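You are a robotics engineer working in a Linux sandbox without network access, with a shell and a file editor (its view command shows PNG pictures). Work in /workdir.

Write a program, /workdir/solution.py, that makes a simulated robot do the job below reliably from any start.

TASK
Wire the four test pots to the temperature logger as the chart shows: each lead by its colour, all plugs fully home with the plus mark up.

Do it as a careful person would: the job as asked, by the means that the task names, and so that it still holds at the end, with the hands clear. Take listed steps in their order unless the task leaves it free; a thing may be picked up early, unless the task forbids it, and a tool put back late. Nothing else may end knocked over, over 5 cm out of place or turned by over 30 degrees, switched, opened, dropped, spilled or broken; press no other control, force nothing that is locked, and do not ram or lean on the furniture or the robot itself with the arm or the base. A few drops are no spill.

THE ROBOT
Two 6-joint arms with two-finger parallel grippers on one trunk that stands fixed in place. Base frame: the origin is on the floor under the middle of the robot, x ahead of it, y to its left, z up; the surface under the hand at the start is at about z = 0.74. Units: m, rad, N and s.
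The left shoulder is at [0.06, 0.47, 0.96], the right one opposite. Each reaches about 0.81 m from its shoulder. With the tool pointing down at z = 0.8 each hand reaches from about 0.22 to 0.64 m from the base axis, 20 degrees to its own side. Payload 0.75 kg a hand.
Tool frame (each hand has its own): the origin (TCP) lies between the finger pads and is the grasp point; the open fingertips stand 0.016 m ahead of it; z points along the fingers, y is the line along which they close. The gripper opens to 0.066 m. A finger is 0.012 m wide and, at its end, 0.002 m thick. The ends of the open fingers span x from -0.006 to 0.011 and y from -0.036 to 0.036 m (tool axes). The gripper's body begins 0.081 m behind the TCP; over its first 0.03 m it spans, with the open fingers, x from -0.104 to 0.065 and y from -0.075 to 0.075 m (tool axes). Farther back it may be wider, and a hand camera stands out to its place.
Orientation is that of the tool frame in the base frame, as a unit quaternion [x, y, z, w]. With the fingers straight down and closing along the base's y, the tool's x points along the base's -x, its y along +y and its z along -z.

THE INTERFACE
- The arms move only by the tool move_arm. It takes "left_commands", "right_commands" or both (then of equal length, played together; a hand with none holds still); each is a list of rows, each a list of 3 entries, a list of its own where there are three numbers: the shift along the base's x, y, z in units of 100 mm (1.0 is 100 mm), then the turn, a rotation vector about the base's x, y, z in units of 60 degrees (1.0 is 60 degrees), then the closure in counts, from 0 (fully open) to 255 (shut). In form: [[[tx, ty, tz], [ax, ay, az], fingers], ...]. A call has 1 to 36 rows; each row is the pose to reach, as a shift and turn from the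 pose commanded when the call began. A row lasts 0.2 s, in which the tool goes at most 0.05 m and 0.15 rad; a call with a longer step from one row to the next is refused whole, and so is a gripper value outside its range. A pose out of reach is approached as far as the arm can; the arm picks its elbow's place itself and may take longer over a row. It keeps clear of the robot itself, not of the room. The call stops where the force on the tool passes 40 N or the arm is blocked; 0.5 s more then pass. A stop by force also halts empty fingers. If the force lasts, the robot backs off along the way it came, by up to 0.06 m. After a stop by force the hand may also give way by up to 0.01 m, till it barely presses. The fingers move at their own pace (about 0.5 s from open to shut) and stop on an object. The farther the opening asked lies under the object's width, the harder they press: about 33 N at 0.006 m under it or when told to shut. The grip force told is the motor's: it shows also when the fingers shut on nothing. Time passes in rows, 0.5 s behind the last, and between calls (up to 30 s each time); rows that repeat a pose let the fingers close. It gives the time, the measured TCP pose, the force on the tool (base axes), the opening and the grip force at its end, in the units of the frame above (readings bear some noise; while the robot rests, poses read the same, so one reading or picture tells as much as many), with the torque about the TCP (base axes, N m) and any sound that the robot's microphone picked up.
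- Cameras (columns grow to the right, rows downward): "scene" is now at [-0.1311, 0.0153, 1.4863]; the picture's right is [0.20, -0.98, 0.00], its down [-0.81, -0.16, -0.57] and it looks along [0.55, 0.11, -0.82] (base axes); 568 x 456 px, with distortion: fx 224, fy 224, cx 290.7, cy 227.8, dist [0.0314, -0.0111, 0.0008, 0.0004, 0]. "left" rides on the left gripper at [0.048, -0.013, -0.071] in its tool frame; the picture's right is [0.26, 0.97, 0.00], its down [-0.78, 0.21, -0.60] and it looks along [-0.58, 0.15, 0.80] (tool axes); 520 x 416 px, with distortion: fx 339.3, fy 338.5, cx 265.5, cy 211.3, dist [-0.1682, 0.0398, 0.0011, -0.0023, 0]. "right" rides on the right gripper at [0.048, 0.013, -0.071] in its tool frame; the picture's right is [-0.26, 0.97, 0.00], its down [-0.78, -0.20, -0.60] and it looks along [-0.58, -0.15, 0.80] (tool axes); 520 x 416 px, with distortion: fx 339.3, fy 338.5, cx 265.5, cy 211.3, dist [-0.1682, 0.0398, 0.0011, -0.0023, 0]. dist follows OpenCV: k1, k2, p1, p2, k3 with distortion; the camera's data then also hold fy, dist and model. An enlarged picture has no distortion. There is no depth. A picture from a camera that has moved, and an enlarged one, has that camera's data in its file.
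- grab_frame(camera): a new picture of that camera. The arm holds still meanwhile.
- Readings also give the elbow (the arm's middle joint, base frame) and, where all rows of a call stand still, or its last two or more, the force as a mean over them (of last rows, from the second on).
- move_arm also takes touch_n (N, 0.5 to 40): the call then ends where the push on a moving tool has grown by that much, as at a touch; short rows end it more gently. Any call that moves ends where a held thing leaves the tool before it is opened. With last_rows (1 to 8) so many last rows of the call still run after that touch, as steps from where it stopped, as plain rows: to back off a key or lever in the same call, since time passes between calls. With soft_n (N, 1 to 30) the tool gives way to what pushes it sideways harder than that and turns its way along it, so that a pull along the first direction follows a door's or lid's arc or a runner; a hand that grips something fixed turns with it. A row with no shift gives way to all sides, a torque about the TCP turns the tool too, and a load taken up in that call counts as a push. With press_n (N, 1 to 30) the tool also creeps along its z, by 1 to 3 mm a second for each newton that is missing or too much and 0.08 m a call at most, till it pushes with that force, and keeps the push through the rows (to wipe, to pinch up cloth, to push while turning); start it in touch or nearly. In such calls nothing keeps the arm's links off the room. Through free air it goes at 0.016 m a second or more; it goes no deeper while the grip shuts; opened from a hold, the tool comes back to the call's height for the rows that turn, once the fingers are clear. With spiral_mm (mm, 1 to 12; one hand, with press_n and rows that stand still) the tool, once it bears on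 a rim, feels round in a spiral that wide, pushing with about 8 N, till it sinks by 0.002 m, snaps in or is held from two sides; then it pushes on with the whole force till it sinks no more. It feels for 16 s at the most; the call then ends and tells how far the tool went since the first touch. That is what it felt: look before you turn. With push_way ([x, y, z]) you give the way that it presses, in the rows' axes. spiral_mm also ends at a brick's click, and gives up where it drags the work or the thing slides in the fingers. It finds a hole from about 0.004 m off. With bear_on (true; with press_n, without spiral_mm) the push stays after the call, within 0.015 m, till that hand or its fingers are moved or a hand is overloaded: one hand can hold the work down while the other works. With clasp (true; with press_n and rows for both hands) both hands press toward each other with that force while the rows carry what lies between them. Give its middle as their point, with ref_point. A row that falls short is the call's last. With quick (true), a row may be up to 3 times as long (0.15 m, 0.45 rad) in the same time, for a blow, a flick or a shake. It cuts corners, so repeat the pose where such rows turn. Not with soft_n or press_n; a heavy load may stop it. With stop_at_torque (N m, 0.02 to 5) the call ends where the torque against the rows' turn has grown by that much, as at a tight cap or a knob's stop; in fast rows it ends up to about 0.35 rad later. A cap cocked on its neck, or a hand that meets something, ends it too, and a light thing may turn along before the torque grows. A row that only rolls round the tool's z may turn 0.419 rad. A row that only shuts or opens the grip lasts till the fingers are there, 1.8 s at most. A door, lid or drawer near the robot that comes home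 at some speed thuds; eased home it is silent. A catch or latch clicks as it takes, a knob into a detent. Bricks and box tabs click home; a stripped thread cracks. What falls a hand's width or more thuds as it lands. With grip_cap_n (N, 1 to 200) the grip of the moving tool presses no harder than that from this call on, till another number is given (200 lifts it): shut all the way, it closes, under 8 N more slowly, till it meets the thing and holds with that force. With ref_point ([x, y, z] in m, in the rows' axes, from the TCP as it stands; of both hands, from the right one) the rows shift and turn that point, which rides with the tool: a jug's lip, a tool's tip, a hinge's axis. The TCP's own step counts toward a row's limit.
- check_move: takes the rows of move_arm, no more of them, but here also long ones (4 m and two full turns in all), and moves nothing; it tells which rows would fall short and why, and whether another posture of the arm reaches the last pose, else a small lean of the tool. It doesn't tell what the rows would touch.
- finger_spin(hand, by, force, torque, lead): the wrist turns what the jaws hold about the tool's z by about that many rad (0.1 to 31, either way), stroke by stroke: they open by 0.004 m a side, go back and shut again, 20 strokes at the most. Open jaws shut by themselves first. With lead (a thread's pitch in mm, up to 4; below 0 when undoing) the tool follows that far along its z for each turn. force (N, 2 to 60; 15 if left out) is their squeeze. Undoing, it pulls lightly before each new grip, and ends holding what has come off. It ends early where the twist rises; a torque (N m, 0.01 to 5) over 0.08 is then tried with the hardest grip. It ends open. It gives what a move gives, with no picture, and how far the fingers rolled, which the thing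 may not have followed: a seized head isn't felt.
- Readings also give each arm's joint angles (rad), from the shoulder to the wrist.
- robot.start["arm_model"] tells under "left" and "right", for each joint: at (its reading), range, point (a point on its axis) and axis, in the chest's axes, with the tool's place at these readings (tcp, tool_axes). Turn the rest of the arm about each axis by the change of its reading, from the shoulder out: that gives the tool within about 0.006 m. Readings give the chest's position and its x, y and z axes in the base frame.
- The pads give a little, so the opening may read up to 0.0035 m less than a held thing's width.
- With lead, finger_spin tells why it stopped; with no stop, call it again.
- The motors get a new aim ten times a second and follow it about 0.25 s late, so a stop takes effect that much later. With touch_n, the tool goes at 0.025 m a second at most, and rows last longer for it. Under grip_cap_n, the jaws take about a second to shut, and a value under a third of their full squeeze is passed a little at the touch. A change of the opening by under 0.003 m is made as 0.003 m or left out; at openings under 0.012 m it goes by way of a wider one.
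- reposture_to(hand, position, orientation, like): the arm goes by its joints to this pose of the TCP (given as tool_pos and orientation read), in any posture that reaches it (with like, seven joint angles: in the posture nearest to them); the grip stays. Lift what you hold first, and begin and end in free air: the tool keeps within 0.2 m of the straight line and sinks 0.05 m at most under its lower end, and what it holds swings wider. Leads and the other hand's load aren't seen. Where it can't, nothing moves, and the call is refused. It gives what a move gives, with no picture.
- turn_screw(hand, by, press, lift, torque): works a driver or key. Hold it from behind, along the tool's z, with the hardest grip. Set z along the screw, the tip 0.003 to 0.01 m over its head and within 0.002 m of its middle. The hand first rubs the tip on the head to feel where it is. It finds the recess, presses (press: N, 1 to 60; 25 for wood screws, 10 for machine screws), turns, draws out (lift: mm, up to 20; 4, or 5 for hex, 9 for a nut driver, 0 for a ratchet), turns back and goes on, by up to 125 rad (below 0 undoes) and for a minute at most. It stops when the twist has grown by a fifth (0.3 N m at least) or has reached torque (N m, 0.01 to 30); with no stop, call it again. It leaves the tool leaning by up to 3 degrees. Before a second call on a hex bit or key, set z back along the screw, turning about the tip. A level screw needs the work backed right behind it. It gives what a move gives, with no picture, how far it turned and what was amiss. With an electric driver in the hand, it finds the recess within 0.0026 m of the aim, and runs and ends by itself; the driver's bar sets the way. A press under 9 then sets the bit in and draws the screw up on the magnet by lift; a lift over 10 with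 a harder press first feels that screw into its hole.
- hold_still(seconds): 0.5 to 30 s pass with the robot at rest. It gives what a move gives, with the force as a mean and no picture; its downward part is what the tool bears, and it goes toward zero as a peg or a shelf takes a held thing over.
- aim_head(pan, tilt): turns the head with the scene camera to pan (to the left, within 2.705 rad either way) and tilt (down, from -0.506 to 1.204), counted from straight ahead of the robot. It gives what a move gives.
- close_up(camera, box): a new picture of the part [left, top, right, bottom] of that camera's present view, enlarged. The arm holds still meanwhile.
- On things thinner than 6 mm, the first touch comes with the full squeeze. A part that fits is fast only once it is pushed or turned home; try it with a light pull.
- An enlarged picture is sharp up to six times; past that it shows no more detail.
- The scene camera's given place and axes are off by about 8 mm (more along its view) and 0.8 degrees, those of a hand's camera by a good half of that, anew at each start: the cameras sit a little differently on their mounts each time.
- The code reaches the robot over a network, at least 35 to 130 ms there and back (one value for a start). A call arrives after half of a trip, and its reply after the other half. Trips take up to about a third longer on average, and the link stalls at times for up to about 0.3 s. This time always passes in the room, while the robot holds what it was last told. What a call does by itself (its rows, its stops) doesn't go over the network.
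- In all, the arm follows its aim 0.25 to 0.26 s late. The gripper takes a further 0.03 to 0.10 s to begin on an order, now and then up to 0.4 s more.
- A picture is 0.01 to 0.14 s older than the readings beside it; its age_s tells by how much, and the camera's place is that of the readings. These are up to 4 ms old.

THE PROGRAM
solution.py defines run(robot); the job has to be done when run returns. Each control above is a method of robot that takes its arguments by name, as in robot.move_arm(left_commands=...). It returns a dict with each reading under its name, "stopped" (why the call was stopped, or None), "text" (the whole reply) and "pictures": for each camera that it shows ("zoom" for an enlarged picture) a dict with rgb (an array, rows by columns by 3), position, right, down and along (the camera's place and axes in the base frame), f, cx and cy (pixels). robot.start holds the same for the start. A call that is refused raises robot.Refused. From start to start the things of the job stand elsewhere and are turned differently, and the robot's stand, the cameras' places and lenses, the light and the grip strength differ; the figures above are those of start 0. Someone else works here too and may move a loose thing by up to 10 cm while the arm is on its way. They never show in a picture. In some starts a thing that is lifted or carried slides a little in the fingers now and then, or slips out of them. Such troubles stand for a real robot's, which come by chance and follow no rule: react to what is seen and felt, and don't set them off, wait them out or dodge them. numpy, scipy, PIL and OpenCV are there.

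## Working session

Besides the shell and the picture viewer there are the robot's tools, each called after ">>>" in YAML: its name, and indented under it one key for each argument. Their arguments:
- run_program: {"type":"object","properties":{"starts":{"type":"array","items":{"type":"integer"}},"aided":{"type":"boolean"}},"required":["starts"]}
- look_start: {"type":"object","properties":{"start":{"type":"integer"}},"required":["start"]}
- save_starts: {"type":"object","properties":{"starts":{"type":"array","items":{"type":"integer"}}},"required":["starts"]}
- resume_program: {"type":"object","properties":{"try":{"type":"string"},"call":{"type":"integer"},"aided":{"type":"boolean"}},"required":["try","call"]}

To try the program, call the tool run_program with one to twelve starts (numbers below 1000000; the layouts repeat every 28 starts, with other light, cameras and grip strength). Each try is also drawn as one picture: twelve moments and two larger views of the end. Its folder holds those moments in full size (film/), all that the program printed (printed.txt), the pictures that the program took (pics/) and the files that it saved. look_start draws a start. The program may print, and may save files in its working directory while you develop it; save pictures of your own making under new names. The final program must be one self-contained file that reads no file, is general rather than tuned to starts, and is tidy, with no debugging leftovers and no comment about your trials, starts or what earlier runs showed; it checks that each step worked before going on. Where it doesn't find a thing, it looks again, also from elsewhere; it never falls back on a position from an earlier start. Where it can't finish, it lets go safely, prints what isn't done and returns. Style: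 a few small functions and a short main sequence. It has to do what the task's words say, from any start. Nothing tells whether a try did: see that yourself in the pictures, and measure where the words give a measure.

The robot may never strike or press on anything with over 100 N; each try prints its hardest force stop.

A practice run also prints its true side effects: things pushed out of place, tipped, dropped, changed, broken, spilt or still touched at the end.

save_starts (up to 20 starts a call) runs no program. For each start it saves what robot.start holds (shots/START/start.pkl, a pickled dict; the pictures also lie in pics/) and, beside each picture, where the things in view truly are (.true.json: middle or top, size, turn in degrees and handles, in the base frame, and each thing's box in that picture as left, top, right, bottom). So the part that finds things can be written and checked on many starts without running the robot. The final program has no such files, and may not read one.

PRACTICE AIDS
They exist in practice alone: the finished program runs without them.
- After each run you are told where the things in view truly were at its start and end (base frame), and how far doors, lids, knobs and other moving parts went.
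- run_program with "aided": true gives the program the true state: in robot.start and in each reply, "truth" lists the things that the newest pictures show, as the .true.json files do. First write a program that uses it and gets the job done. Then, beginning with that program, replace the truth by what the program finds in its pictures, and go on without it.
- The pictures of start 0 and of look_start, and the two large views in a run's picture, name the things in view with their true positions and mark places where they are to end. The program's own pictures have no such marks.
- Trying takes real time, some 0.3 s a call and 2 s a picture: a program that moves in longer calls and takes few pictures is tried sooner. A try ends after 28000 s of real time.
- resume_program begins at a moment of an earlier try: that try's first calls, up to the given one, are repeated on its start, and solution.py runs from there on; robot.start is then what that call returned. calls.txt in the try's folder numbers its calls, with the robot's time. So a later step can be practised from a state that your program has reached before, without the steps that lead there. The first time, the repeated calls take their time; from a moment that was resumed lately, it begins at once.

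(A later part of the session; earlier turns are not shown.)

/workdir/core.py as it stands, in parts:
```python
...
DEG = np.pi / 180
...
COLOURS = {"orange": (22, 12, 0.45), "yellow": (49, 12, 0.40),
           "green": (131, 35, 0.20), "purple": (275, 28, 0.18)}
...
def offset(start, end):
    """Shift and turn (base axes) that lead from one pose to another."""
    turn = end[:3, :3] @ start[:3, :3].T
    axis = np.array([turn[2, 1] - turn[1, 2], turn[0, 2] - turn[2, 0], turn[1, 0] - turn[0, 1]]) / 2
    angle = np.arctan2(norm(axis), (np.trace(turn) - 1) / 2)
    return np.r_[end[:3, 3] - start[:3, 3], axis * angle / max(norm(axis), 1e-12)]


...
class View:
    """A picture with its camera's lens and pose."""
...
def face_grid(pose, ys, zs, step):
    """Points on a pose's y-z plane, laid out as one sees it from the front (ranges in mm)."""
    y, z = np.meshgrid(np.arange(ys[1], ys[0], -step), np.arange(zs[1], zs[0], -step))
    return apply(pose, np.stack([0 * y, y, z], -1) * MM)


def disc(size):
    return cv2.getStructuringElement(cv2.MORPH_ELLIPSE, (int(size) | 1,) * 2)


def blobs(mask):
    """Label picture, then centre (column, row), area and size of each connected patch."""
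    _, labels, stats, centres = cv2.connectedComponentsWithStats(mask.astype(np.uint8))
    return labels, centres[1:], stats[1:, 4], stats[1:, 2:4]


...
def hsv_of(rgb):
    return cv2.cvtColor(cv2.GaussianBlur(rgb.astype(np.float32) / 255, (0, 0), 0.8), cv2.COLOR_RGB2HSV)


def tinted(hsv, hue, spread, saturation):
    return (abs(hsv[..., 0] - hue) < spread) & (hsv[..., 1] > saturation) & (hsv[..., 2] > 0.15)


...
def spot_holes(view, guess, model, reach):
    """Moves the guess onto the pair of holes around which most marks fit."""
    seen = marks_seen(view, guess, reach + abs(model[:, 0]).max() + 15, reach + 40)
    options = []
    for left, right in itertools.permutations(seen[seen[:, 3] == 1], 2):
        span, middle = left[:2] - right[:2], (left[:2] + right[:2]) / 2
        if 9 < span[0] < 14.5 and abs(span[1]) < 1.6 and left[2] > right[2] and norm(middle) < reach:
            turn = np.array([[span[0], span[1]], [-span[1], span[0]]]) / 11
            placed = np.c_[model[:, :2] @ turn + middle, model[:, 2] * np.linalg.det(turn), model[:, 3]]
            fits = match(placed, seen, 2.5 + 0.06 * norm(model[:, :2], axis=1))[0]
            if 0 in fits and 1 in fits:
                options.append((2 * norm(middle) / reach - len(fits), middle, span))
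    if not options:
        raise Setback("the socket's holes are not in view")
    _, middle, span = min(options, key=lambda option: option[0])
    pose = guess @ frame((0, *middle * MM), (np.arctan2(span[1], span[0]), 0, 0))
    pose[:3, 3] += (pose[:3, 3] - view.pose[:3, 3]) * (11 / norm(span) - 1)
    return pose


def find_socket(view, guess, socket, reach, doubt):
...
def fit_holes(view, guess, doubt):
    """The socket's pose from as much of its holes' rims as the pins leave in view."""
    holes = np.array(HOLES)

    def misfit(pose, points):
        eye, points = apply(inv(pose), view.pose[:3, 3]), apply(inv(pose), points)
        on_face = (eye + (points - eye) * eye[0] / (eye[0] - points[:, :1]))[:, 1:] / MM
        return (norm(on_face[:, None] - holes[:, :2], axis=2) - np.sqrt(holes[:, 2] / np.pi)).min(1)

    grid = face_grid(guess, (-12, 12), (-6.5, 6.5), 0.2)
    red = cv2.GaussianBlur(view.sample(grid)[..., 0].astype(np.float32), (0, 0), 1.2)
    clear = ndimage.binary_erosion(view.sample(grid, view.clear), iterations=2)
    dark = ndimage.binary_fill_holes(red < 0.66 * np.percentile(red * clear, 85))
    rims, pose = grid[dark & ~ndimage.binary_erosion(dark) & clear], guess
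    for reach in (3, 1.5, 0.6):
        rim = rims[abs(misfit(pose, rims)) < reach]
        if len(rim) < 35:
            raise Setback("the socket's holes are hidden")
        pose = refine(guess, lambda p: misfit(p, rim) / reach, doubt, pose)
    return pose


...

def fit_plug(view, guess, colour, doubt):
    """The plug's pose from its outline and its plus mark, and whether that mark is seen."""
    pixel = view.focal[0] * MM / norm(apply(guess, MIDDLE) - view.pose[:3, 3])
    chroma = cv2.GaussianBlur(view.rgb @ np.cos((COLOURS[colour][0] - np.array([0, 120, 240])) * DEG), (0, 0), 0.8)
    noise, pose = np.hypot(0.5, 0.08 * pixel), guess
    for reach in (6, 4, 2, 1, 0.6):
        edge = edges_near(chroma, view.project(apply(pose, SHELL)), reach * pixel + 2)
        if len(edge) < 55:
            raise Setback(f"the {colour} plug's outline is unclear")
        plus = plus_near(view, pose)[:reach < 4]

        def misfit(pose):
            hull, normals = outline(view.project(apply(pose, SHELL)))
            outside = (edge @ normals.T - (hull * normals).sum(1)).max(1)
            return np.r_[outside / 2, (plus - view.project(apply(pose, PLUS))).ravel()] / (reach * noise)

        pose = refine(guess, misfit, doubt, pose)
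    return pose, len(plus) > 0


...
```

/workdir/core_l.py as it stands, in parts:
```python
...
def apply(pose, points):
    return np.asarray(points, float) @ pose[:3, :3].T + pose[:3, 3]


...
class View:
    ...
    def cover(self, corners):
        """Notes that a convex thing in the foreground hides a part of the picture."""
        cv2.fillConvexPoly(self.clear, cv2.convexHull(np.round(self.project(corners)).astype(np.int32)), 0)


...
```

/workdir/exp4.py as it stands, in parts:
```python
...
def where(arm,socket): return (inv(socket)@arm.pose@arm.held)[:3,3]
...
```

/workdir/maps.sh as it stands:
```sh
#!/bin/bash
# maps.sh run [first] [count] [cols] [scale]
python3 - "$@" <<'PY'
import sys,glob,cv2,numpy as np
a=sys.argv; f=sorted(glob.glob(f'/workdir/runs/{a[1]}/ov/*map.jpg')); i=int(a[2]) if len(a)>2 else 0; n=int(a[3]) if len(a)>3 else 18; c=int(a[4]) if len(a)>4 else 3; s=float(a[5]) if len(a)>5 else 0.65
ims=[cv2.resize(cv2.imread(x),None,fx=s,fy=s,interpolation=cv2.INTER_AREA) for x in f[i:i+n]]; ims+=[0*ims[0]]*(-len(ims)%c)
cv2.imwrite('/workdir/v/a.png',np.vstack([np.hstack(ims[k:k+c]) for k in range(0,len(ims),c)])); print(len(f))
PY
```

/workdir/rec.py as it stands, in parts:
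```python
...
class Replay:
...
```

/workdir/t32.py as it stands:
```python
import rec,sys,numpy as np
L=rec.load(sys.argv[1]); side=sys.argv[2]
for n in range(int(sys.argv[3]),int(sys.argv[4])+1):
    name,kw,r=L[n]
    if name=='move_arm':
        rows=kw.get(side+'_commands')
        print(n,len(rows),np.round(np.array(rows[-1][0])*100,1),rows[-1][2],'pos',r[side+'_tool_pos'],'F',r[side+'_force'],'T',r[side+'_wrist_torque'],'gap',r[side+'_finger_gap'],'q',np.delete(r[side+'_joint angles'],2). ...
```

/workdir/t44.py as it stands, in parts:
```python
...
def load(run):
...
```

```bash
cd /workdir && awk '/MOVE green CH 1/{b=""} {b=b"\n"$0} /plug_in FAILED/{print b; exit}' runs/033_start373/log.txt | grep -v "push -" | cut -c1-170 | head -70; python t32.py 033_start364 left 324 331 | cut -c1-230
```

```text
#684 MOVE green CH 1 from [314. -60.] -20 to socket
#684  pick left green 22 tip 1.8
#686    plug [-0.3 -4.5 -3.2] -3 q [1.35, -0.43, 0.87]
#688    plug [-0.7 -0.2 -0.2] 0 q [1.32, -0.4, 0.82]
#691    plug [0.2 0.3 0.3] 0 q [1.31, -0.4, 0.8]
#692    creep 0 [ 0.3 -1.3 -0.2] [ 0.3 -1.3 -0.2] [ 0.2 -2.8  3.3]
#695    creep 3 [  0.3  -1.3 -12.2] [-0.2 -0.2 -0.1] [-7.7 14.2  8. ]
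#697   held [ 0.6  0.6 -0.2] [-0.3  0.1  0.1] gap 0.0238
#697  plug_in CH 1
#699    sock 5 [ 2.3  1.5 -2.1] [-0.5  3.9  0.8] at [-93.1 -15.   -6.5] [ 0.  -4.4 -1.5]
#701    holes none at [-61.6   0.8  -1.3] [0.6 0.  0.1]
#703    holes [-0.3  0.7  0.8] at [-40.1  -0.9  -1. ] [0.  0.1 0.2]
#705    holes [-1.3  0.2 -0.1] at [-27.9   1.6   0.1] [0.  0.2 0.3]
#707    holes [-0.8 -0.   0.1] at [-23.8  -1.4  -0.4] [-0.4  0.2 -0.2]
#715   entered [-14.1  -1.3  -1.9] [-0.1  0.6 -0.1] [-14.7  11.5   2.2] held [ 0.7  0.5 -0.1] [-0.3 -0.2 -0.1] q [1.26, -0.36, 0.87]
#715   draw_out
#720    holes none at [-40.6  -1.2  -1.9] [ 0.1 -0.5 -0.4]
#722    holes [-0. -0.  1.] at [-30.8   0.2   3.2] [-0.1  0.   0.3]
#724    holes [-0.  -0.1 -1.2] at [-22.6   1.    0.8] [-0.1  0.4 -0.3]
#733   entered [-14.   -1.3  -1.2] [ 0.1  0.6 -0.5] [-13.7  11.    0.9] held [ 0.7  0.5 -0.2] [-0.2 -0.  -0. ] q [1.26, -0.36, 0.87]
#733   draw_out
#737    holes none at [-41.4  -2.1  -2. ] [ 0.1 -0.4 -0.5]
#739    holes [-0.   0.3  1. ] at [-31.3   0.1   3. ] [-0.2 -0.1  0. ]
#741    holes [-0.  -0.  -0.8] at [-23.2   1.    0.2] [-0.3 -0.1  0. ]
#750   entered [-14.2  -1.1  -1.7] [-0.1  0.6  0.4] [-15.5  10.7   4. ] held [ 0.7  0.5 -0.1] [-0.4 -0.2 -0.1] q [1.26, -0.36, 0.88]
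#750   draw_out
#754    holes none at [-41.   -1.2  -2.2] [ 0.6 -0.2 -0.1]
#756    holes [-0.   0.2  0.6] at [-31.3   0.3   3. ] [-0.1  0.1 -0.1]
#758    holes none at [-22.5  -0.8   7.1] [-0.7 -0.5  0. ]
#766   entered [-14.4  -0.8  -0.8] [-0.7  0.   0.2] [-14.1   9.4   2.4] held [ 0.7  0.6 -0.1] [-0.2 -0.   0.1] q [1.29, -0.37, 0.84]
#766   draw_out
#770    holes [-0.   0.5  0.8] at [-40.4  -3.9  -2.3] [-0.7 -0.8 -0.5]
#772    holes [-0.   0.  -0.3] at [-30.9   1.1   4. ] [0.4 0.1 0.2]
#774    holes [-0.  -0.  -0.9] at [-23.3  -0.5   0.7] [0.1 0.3 0.1]
#782   entered [-14.1  -1.   -1.6] [-0.2  0.4  0.2] [-15.1   9.1   0.9] held [ 0.7  0.5 -0.1] [-0.3 -0.1 -0. ] q [1.27, -0.36, 0.87]
#782   draw_out
#786    holes none at [-42.7   2.2  -2.2] [0.3 0.  0.1]
#788    holes [-0.   0.   0.2] at [-30.5   0.1   2.8] [0.1 0.3 0.3]
#790    holes [-0.   0.1 -0.2] at [-22.9  -0.8   1. ] [-0.2 -0.3 -0.3]
#798   entered [-14.1  -0.9  -1.4] [-0.3  0.  -0.3] [-15.6   9.    3. ] held [ 0.7  0.5 -0.1] [-0.4 -0.3 -0.1] q [1.28, -0.36, 0.86]
#798   draw_out
#801 plug_in FAILED the green plug did not go into CH 1
324 3 [-1.2 -1.1 -3.2] 120 pos [0.3306, -0.07, 0.7714] F [-3.8, 11.6, 2.5] T [0.0, 0.08, 0.04] gap 0.035 q [1.243, 1.059, 0.864, -0.476, 1.122, 1.415] None 
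325 1 [ 0.3 -0.8 -2.7] 120 pos [0.3314, -0.0711, 0.7707] F [-6.1, 17.8, 5.1] T [-0.07, 0.08, 0.04] gap 0.035 q [1.243, 1.063, 0.857, -0.476, 1.122, 1.415] None 
326 1 [-0.5  0.3 -2. ] 120 pos [0.332, -0.0727, 0.7704] F [-6.3, 17.9, 6.0] T [-0.24, 0.05, -0.08] gap 0.035 q [1.243, 1.068, 0.848, -0.478, 1.122, 1.415] None 
327 1 [-1.   2.  -1.7] 120 pos [0.3321, -0.0729, 0.7699] F [4.5, -13.7, 7.6] T [0.01, 0.11, 0.06] gap 0.0346 q [1.246, 1.068, 0.855, -0.489, 1.114, 1.422] None 
328 1 [-1.   2.3 -1.3] 120 pos [0.3319, -0.0727, 0.77] F [4.5, -13.1, 8.0] T [-0.1, 0.05, 0.04] gap 0.035 q [1.246, 1.059, 0.874, -0.494, 1.096, 1.433] None 
329 1 [-0.4  1.4 -7.8] 120 pos [0.3318, -0.0726, 0.7697] F [5.1, -13.6, 9.9] T [-0.05, 0.1, 0.07] gap 0.035 q [1.246, 1.052, 0.89, -0.497, 1.082, 1.443] None 
330 2 [ 6.8 -9.2 23.1] 120 pos [0.3331, -0.0734, 0.7726] F [-6.0, 14.3, 2.0] T [-0.14, -0.04, -0.11] gap 0.035 q [1.243, 1.052, 0.88, -0.494, 1.089, 1.435] None 
331 1 [0. 0. 0.] 255 pos [0.3341, -0.0741, 0.7734] F [-0.1, -2.5, 0.8] T [0.16, -0.01, 0.04] gap 0.0 q [1.243, 1.052, 0.878, -0.497, 1.087, 1.438] None 
```

```bash
cd /workdir && python - <<'E'
import cv2,numpy as np,glob
f=['runs/033_start366/ov/364plug.jpg','runs/033_start366/ov/371plug.jpg','runs/033_start366/ov/397plug.jpg']+sorted(glob.glob('runs/033_start373/ov/79*holes*'))[:1]+sorted(glob.glob('runs/033_start373/ov/78*holes*'))[:2]
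a=[cv2.imread(x) for x in f]; print(f)
cv2.imwrite('v/a.png',np.vstack([np.hstack(a[:3]),np.hstack(a[3:6])]))
E
```

```text
['runs/033_start366/ov/364plug.jpg', 'runs/033_start366/ov/371plug.jpg', 'runs/033_start366/ov/397plug.jpg', 'runs/033_start373/ov/790holes.jpg', 'runs/033_start373/ov/786holesfail.jpg', 'runs/033_start373/ov/788holes.jpg']
```

View /workdir/v/a.png

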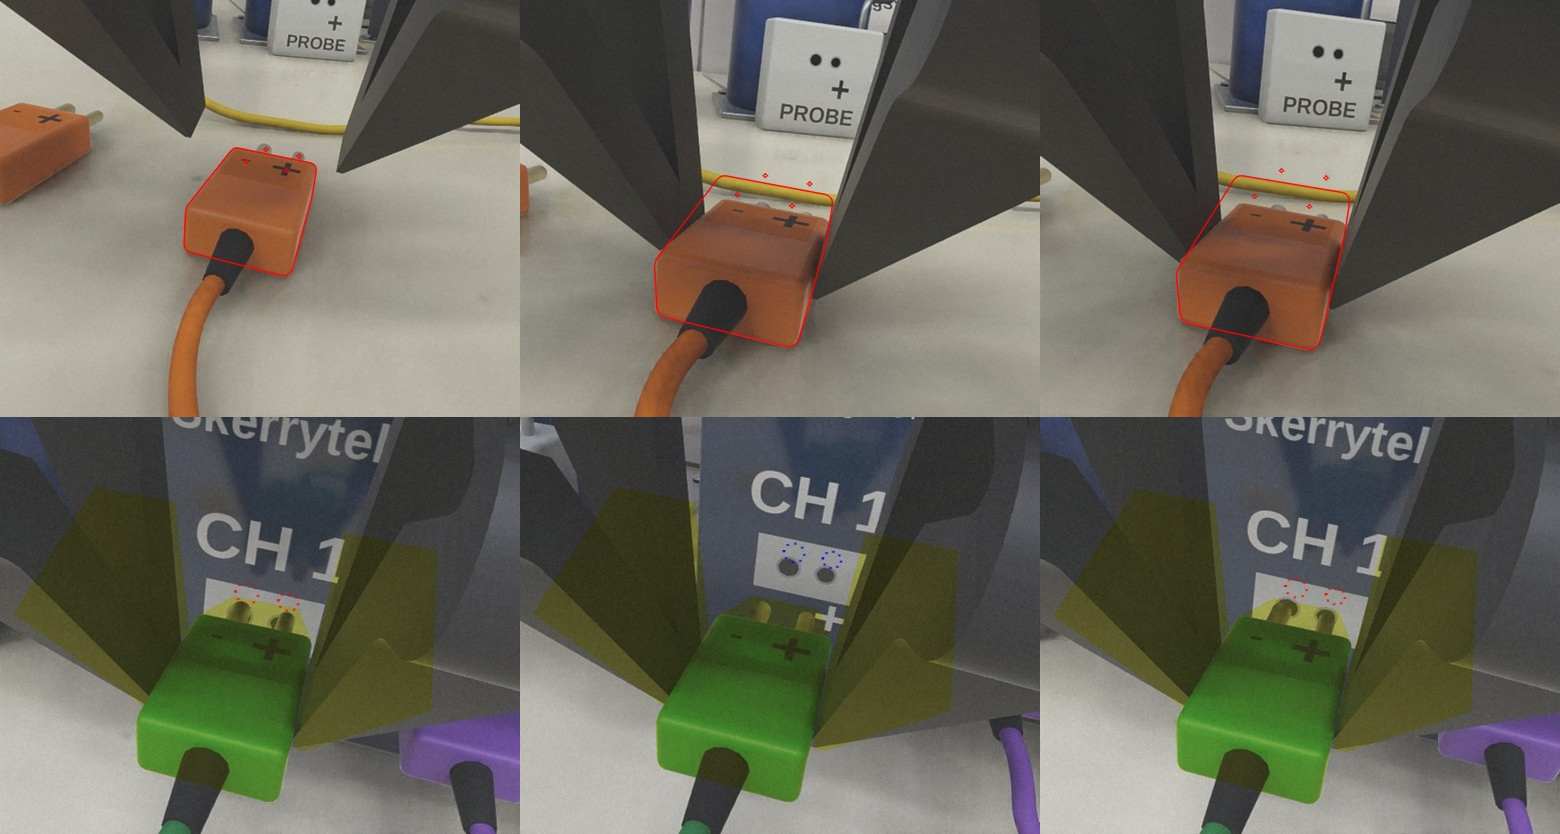

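```bash
cd /workdir && nproc; free -m | head -2; awk '/MOVE green CH 1/{b=""} {b=b"\n"$0} /plug_in FAILED/{print b; exit}' runs/033_start390/log.txt | grep -v "push -" | cut -c1-150 | sed -n '8,30p'; python - <<'E'
import cv2,numpy as np,glob,re
L=open('runs/033_start390/log.txt').read().split('\n')
i=[k for k,l in enumerate(L) if 'plug_in FAILED' in l][0]
j=max(k for k in range(i) if ' sock ' in L[k]); n=int(L[j].split()[0][1:])
f=['runs/033_start373/ov/699sock.jpg','runs/033_start373/ov/701holesfail.jpg','runs/033_start373/ov/703holes.jpg',f'runs/033_start390/ov/{n}sock.jpg']+[glob.glob(f'runs/033_start390/ov/{n+k}holes*')[0] for k in (2,4)]
a=[cv2.imread(x) for x in f]; print(f)
cv2.imwrite('v/a.png',np.vstack([np.hstack(a[:3]),np.hstack(a[3:6])]))
E
```

```text
2
               total        used        free      shared  buff/cache   available
Mem:            3984         382        3272          13         596        3601
#363    creep 2 [ -0.1   0.1 -12.5] [ 0.4  0.3 -0.7] [-5.7  9.6  6.3]
#365   held [1.3 0.3 0. ] [-0.5  0.4  0.1] gap 0.0239
#365  plug_in CH 1
#367    sock 6 [-0.6  2.2 -0.3] [-0.1  2.9  2.6] at [-87.9  -7.8  -2.8] [ 0.8 -4.4 -2.9]
#369    holes none at [-62.9   0.6  -4.9] [ 0.4  0.5 -0.3]
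#371    holes none at [-40.3   0.   -1.8] [-0.1 -0.1  0.2]
#373    holes none at [-28.7  -0.4  -0.8] [-0.3  0.3  0.2]
#375    holes [-1.3 -2.1  2.5] at [-19.6   2.9  -3.3] [ 0.1 -0.4 -0.3]
#383   entered [-11.9  -0.9  -1.8] [ 0.5  0.2 -0.6] [-9.9  7.4  2.7] held [1.1 0.2 0.1] [-0.4  0.5 -0.2] q [1.3, -0.48, 0.81]
#384    push 3.5 [-11.9  -0.9  -2.2] [ 0.   0.7 -0.3] [-15.5  11.2   2.1] 
#385    push 7.0 [-11.8  -0.9  -2.2] [-0.2  0.7  0. ] [-16.7   6.1   1.7] 
#386    push 10.5 [-11.7  -0.9  -2.3] [-0.2  0.7  0. ] [-16.8   1.5   2.9] 
#386   draw_out
#390    holes [-0.  -0.9  0.3] at [-40.4  -2.5  -3.3] [-0.3  0.1 -0.4]
#392    holes [-0.   0.5 -0.4] at [-31.8   0.2   2.2] [-0.2 -0.1  0.2]
#394    holes [-0.   0.3 -0.3] at [-23.2  -0.5  -0.6] [-0.   0.   0.3]
#403   entered [-14.3  -0.4  -2. ] [0.3 0.6 0.1] [-15.2  12.4   1.3] held [1.1 0.2 0.1] [-0.4  0.5 -0.1] q [1.3, -0.47, 0.81]
#403   draw_out
#407    holes [-0.  -1.1  0.7] at [-40.6   0.5  -4.3] [ 0.  -0.1 -0.5]
#409    holes [-0.   0.9 -0.2] at [-32.4  -0.1   2.1] [-0.2 -0.1  0. ]
#411    holes [-0.   0.3 -0.5] at [-23.5  -0.6  -0.1] [-0.1 -0.   0.1]
#420   entered [-14.1  -1.4  -1.3] [ 0.   0.4 -0.4] [-13.    8.6   1.8] held [1.1 0.3 0.2] [-0.4  0.5 -0.1] q [1.31, -0.47, 0.8]
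#420   draw_out
['runs/033_start373/ov/699sock.jpg', 'runs/033_start373/ov/701holesfail.jpg', 'runs/033_start373/ov/703holes.jpg', 'runs/033_start390/ov/367sock.jpg', 'runs/033_start390/ov/369holesfail.jpg', 'runs/033_start390/ov/371holesfail.jpg']
```

View /workdir/v/a.png

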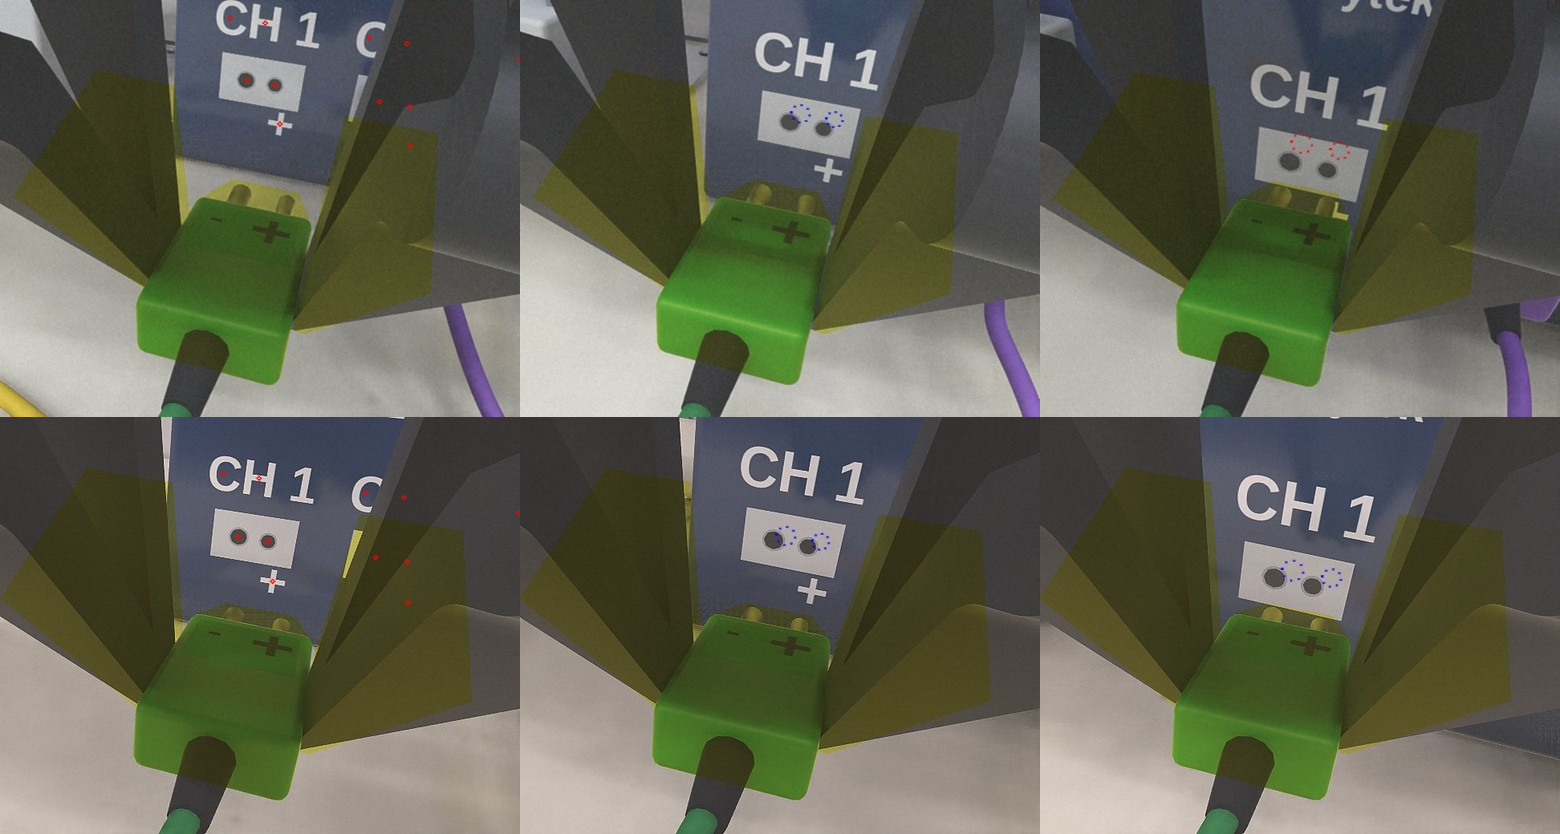

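```bash
cd /workdir && mkdir -p fits && cat > t51.py <<'E'
# replay a run and keep the inputs of the fits
import sys,rec,importlib,pickle,cv2,numpy as np
core=importlib.import_module(sys.argv[1])
for run in sys.argv[2:]:
    R=rec.Replay(run); out=[]; cur={}
    def pack(v): return {**v.__dict__,'rgb':cv2.imencode('.png',v.rgb)[1],'clear':cv2.imencode('.png',v.clear)[1]}
    orig={n:getattr(core,n) for n in ('fit_plug','fit_holes','sight_held','pick')}
    def hook(n):
        def g(view,*a):
            v=pack(view)
            try: r=orig[n](view,*a)
            except core.Setback: out.append((n,R.n,v,a,None,dict(cur))); raise
            out.append((n,R.n,v,a,r,dict(cur))); return r
        setattr(core,n,g)
    hook('fit_plug'); hook('fit_holes')
    def sh(arm,colour):
        cur['tool']=arm.pose; cur['gap']=arm.gap
        try: return orig['sight_held'](arm,colour)
        finally: cur.pop('tool')
    def pk(*a):
        cur['pick']=True
        try: return orig['pick'](*a)
        finally: cur.pop('pick')
    core.sight_held=sh; core.pick=pk
    try: core.run(R)
    except SystemExit as e: print(run,e)
    for n,f in orig.items(): setattr(core,n,f)
    pickle.dump(out,open(f'fits/{run}.pkl','wb')); print(run,len(out),R.n,len(R.log),flush=True); del R,out
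E
(OMP_NUM_THREADS=1 OPENBLAS_NUM_THREADS=1 nohup python t51.py core_l 033_start391 033_start366 033_start373 033_start390 033_start364 033_start365 033_start375 > o1.txt 2>&1 &) ; (OMP_NUM_THREADS=1 OPENBLAS_NUM_THREADS=1 nohup python t51.py core_j 031_start363 031_start362 031_start360 031_start343 031_start350 031_start354 031_start338 > o2.txt 2>&1 &); python - <<'E'
import cv2,numpy as np,glob
d='runs/033_start364/ov/'
a=[cv2.imread(d+f) for f in ('318plug.jpg','323plug.jpg')]+[cv2.imread('runs/031_start363/ov/'+f) for f in sorted(x.split('/')[-1] for x in glob.glob('runs/031_start363/ov/2[2-6]*plug.jpg'))]
print(sorted(x.split('/')[-1] for x in glob.glob('runs/031_start363/ov/2[2-6]*plug.jpg')))
a=[cv2.resize(x,(400,320)) for x in a[:2]+a[3:9]]
cv2.imwrite('v/a.png',np.vstack([np.hstack(a[:4]),np.hstack(a[4:8])]))
E
```

```text
['227plug.jpg', '229plug.jpg', '232plug.jpg', '251plug.jpg', '253plug.jpg', '256plug.jpg', '262plug.jpg', '264plug.jpg', '266plug.jpg', '268plug.jpg']
```

View /workdir/v/a.png

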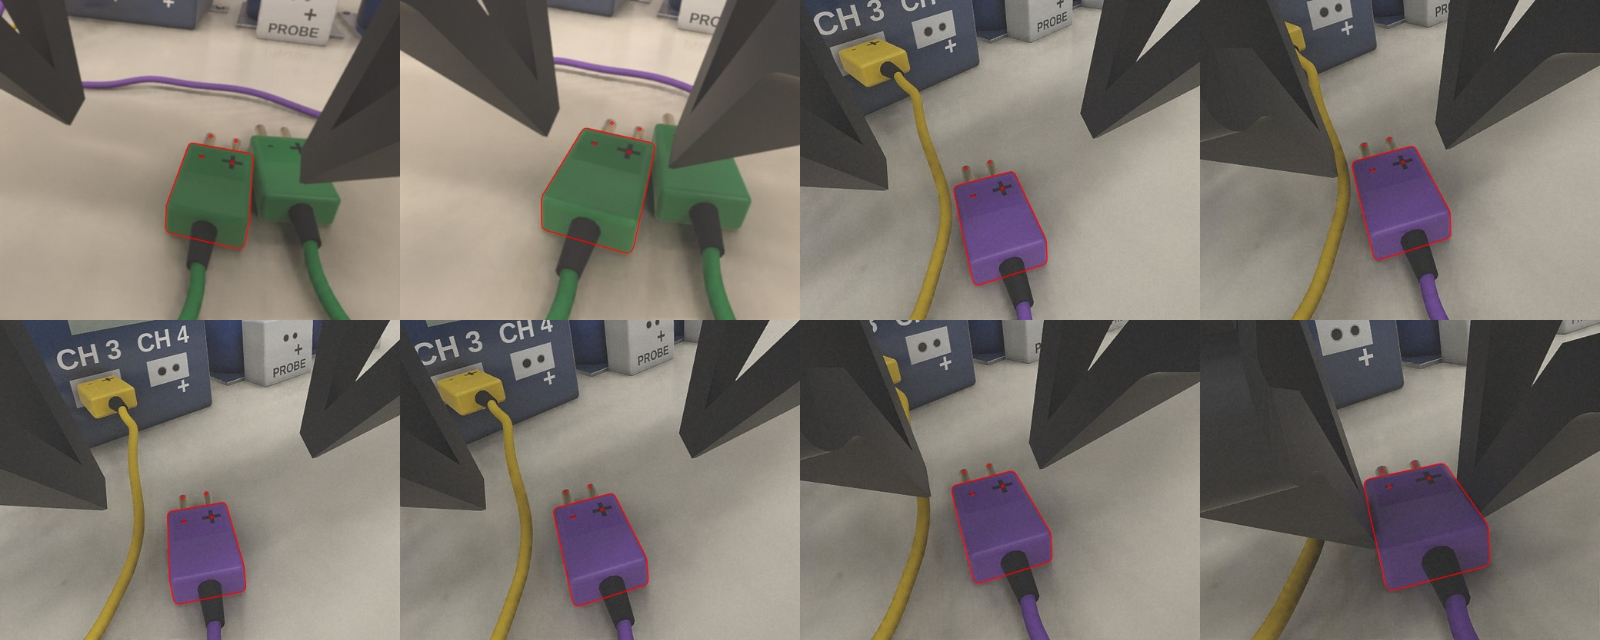

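```bash
cd /workdir && grep -E "MOVE|FAILED|pick " runs/033_start364/log.txt | cut -c1-130 | sed -n 1,26p; ./maps.sh 033_start364 0 12 3 0.62
```

```text
#26 MOVE purple pot 4 from [491.  29.] -10 to [371.  40.]
#26  pick left purple 26 tip 1.8
#56 MOVE purple CH 2 from [505.  97.] -10 to socket
#56  pick left purple 26 tip 1.8
#101 MOVE green pot 2 from [ 378. -174.] 20 to [326. -20.]
#101  pick right green 18 tip 1.8
#128 MOVE green CH 1 from [ 397. -247.] -40 to [371. -80.]
#128  pick right green 26 tip 1.8
#152 MOVE purple pot 4 from [378.  30.] -20 to socket
#152  pick right purple 26 tip 1.8
#195 MOVE orange pot 3 from [381. 453.] 40 to [326. 420.]
#195  pick left orange 26 tip 1.8
#221 MOVE yellow CH 3 from [477. 241.] -10 to socket
#221  pick left yellow 22 tip 1.8
#272 MOVE yellow pot 1 from [479. 319.] 50 to socket
#272  pick left yellow 26 tip 1.8
#316 MOVE green pot 2 from [359. -68.] 0 to [371. 200.]
#316  pick left green 30 tip 1.8
#331 pick FAILED the fingers did not close on the green plug's sides
#338 MOVE green pot 2 from [359. -68.] 0 to [371. 240.]
#338  pick left green 33 tip 1.8
#365 MOVE green CH 1 from [354. -94.] -70 to socket
#365  pick left green 26 tip 1.8
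#409 MOVE green pot 2 from [367. 259.] 40 to socket
#409  pick left green 26 tip 1.8
#472 MOVE orange pot 3 from [327. 422.] 0 to [326. 220.]
18
```

View /workdir/v/a.png

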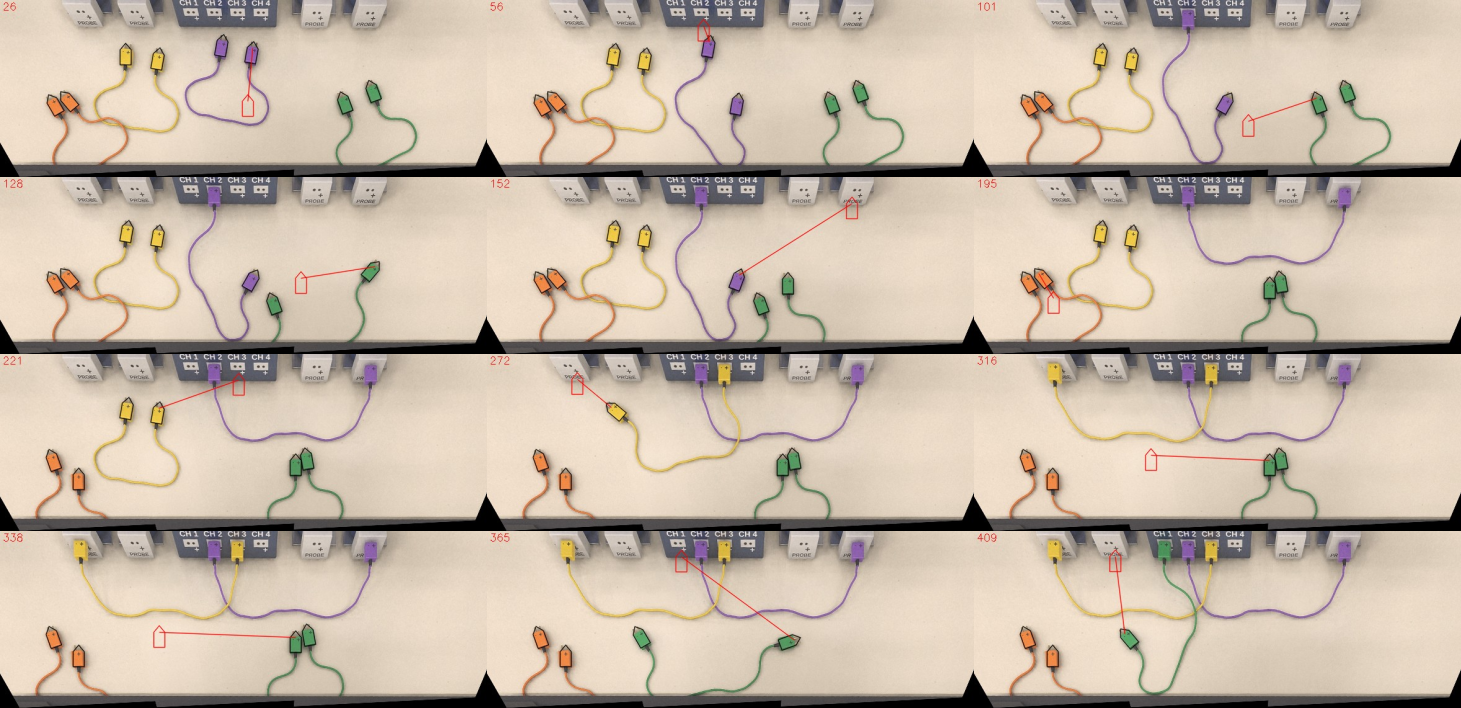

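```bash
cd /workdir && python - <<'E'
s=open('core.py').read()
def rep(a,b):
    global s
    assert s.count(a)==1,(s.count(a),a)
    s=s.replace(a,b)
rep('''    grid = face_grid(guess, (-12, 12), (-6.5, 6.5), 0.2)
''','''    pose = guess
    with contextlib.suppress(Setback):
        pose = spot_holes(view, guess, holes, 10)
    grid = face_grid(pose, (-12, 12), (-6.5, 6.5), 0.2)
''')
rep('''    rims, pose = grid[dark & ~ndimage.binary_erosion(dark) & clear], guess
''','''    labels, _, _, sizes = blobs(dark & clear)
    rims = grid[np.r_[False, sizes[:, 0] < 60][labels] & ~ndimage.binary_erosion(dark)]
''')
rep('''    chroma = cv2.GaussianBlur(view.rgb @ np.cos((COLOURS[colour][0] - np.array([0, 120, 240])) * DEG), (0, 0), 0.8)
''','''    chroma = cv2.GaussianBlur(view.rgb @ np.cos((COLOURS[colour][0] - np.array([0, 120, 240])) * DEG), (0, 0), 0.8)
    chroma = np.where(cv2.dilate(other_leads(view, colour), disc(5)), np.minimum(chroma, np.median(chroma)), chroma)
''')
rep('''def fit_plug(view, guess, colour, doubt):''','''def other_leads(view, colour):
    """Marks the pixels that show a lead of another colour."""
    hsv = hsv_of(view.rgb)
    others = np.any([tinted(hsv, *tint) for other, tint in COLOURS.items() if other != colour], 0)
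    return cv2.morphologyEx(others.astype(np.uint8), cv2.MORPH_OPEN, disc(5))


def fit_plug(view, guess, colour, doubt):''')
open('core.py','w').write(s)
E
cat > t52.py <<'E'
import sys,glob,pickle,cv2,numpy as np,core
from core import *
np.set_printoptions(precision=1,suppress=True,linewidth=200)
def items(kind):
    for f in sorted(glob.glob('fits/*.pkl')):
        for n,k,v,a,r,cur in pickle.load(open(f,'rb')):
            if n!=kind: continue
            w=View.__new__(View); w.__dict__.update(v); w.rgb=cv2.imdecode(v['rgb'],1); w.clear=cv2.imdecode(v['clear'],0)
            yield f[5:-4],k,w,a,r,cur
if __name__=='__main__':
  kind=sys.argv[1]; D=[]; ch=[]
  for run,k,w,a,r,cur in items(kind):
    try: q=getattr(core,kind)(w,*a)
    except Setback: q=None
    if kind=='fit_plug':
        if (r and r[1])!=(q and q[1]): print(run,k,'plus',r and r[1],q and q[1])
        r,q=r and r[0],q and q[0]
    if r is None or q is None:
        if r is not q: ch.append(f"{run[-3:]}#{k}:{'gain' if r is None else 'LOSS'}")
        continue
    d=offset(np.eye(4),inv(r)@q)*[1000,1000,1000,57,57,57]; D.append(d)
    if abs(d[:3]).max()>(0.6 if kind=='fit_holes' else 0.8): print(run,k,d)
  print(*ch); D=np.array(D); print(len(D),np.percentile(abs(D),[50,90,99],axis=0).round(2).tolist())
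E
sleep 500; cat o1.txt o2.txt
```

```text
trying again: the right arm stopped in row 13 (right hand): the force on the tool passed its limit at 40 N (the readings are from after the stop); the commanded pose is now the measured one
trying again: the right arm stopped in row 9 (right hand): the force on the tool passed its limit at 47 N (the readings are from after the stop); the commanded pose is now the measured one
trying again: the right arm stopped in row 9 (right hand): the force on the tool passed its limit at 46 N (the readings are from after the stop); the commanded pose is now the measured one
trying again: the right arm stopped in row 9 (right hand): the force on the tool passed its limit at 47 N (the readings are from after the stop); the commanded pose is now the measured one
trying again: the right arm stopped in row 8 (right hand): the force on the tool passed its limit at 40 N (the readings are from after the stop); the commanded pose is now the measured one
trying again: the right arm stopped in row 7 (right hand): the force on the tool passed its limit at 40 N (the readings are from after the stop); the commanded pose is now the measured one
broken off: the right arm stopped in row 7 (right hand): the force on the tool passed its limit at 40 N (the readings are from after the stop); the commanded pose is now the measured one
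not done: no plug is home in CH 1, CH 4, pot 2, pot 3, pot 4
033_start391 55 277 278
trying again: the orange plug sits badly in the fingers
trying again: the orange plug sits badly in the fingers
all eight plugs are home
033_start366 152 693 694
trying again: the green plug did not go into CH 1
all eight plugs are home
033_start373 227 906 907
trying again: the orange plug is not where it was
trying again: the orange plug is not where it was
trying again: the fingers did not close on the purple plug's sides
all eight plugs are home
031_start363 139 622 623
trying again: the socket's holes are not in view
all eight plugs are home
031_start362 162 721 722
all eight plugs are home
031_start360 152 708 709
```

```bash
cd /workdir && cat > t53.py <<'E'
from t52 import *
rows=[]
for run,k,w,a,r,cur in items('fit_plug'):
    if 'tool' not in cur or 'pick' not in cur or r is None: continue
    plug=fit_plug(w,*a)[0]; m=other_leads(w,a[1])
    w.clear[:]=1; w.cover(apply(plug,SHELL)); body=cv2.erode(1-w.clear,disc(7))
    w.clear[:]=1
    for side in (1,-1): w.cover(apply(cur['tool'],[(x,side*cur['gap']/2,z) for x in (-0.004,0.009) for z in (-0.015,0.012)]))
    rows.append((int((m&body).sum()),int((m&(1-w.clear)).sum()),run,k,a[1]))
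    if run.endswith('391') and k==253:
        im=w.rgb.copy(); im[w.clear==0,2]=200; im[m>0,0]=255; cv2.imwrite('v/a.png',im[::-1,::-1,::-1])
print(len(rows)); [print(r) for r in sorted(rows,key=lambda r:-r[0]-r[1])[:10]]
E
sleep 420; cat o1.txt o2.txt | grep _start; python t53.py
```

```text
033_start391 55 277 278
033_start366 152 693 694
033_start373 227 906 907
033_start390 203 812 813
033_start364 145 641 642
033_start365 146 608 609
031_start363 139 622 623
031_start362 162 721 722
031_start360 152 708 709
031_start343 138 572 573
031_start350 140 610 611
031_start354 140 615 616
197
(192, 107, '033_start391', 253, 'purple')
(0, 234, '033_start364', 380, 'green')
(0, 176, '033_start391', 69, 'yellow')
(0, 171, '031_start360', 215, 'green')
(0, 139, '033_start390', 322, 'green')
(0, 133, '033_start366', 371, 'orange')
(0, 131, '033_start366', 397, 'orange')
(0, 125, '031_start363', 107, 'yellow')
(0, 102, '033_start364', 352, 'green')
(0, 101, '033_start366', 522, 'green')
```

View /workdir/v/a.png

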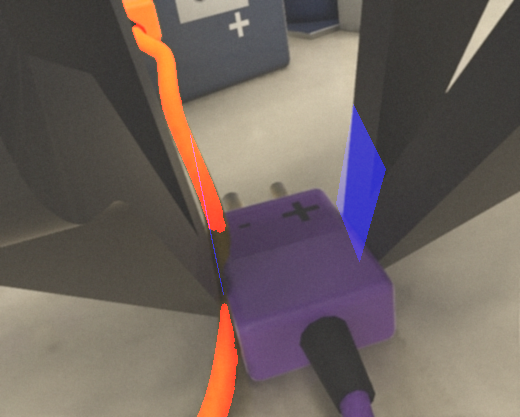

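```bash
cd /workdir && export OMP_NUM_THREADS=1 OPENBLAS_NUM_THREADS=1; (timeout 570 python t52.py fit_holes > o3.txt 2>&1 &); timeout 570 python t52.py fit_plug; cat o3.txt
```

```text
033_start366 371 plus False True
033_start366 371 [-0.3 -0.1 -6.3 -0.2 11.9 -0.4]
033_start366 397 plus False True
033_start366 397 [-0.8 -0.1 -7.7  0.2 15.  -0.4]

1343 [[0.0, 0.0, 0.0, 0.0, 0.0, 0.0], [0.0, 0.0, 0.0, 0.0, 0.0, 0.0], [0.02, 0.01, 0.01, 0.03, 0.04, 0.02]]
033_start373 703 [-0.6  2.6 -6.4  0.  -0.  -0. ]
033_start373 770 [ 0.   0.8 -6.6  0.  -0.  -0. ]
033_start390 390 [ 0.   8.  -6.5  0.  -0.  -0. ]
033_start390 407 [ 0.   8.  -6.5  0.  -0.  -0. ]
033_start390 425 [ 0.   8.  -6.6  0.  -0.  -0. ]
033_start390 443 [ 0.   8.1 -6.5  0.  -0.  -0. ]
033_start390 459 [ 0.   8.  -6.5  0.  -0.  -0. ]
373#701:gain 373#705:LOSS 373#707:LOSS 373#720:gain 373#722:LOSS 373#724:LOSS 373#737:gain 373#739:LOSS 373#741:LOSS 373#754:gain 373#756:LOSS 373#772:LOSS 373#774:LOSS 373#786:gain 373#788:LOSS 373#790:LOSS 390#369:gain 390#371:gain 390#375:LOSS 390#392:LOSS 390#394:LOSS 390#409:LOSS 390#411:LOSS 390#427:LOSS 390#429:LOSS 390#445:LOSS 390#447:LOSS 390#461:LOSS 390#463:LOSS
421 [[0.02, 0.0, 0.01, 0.0, 0.0, 0.0], [0.13, 0.02, 0.05, 0.0, 0.0, 0.0], [0.23, 6.93, 6.54, 0.03, 0.01, 0.01]]
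```

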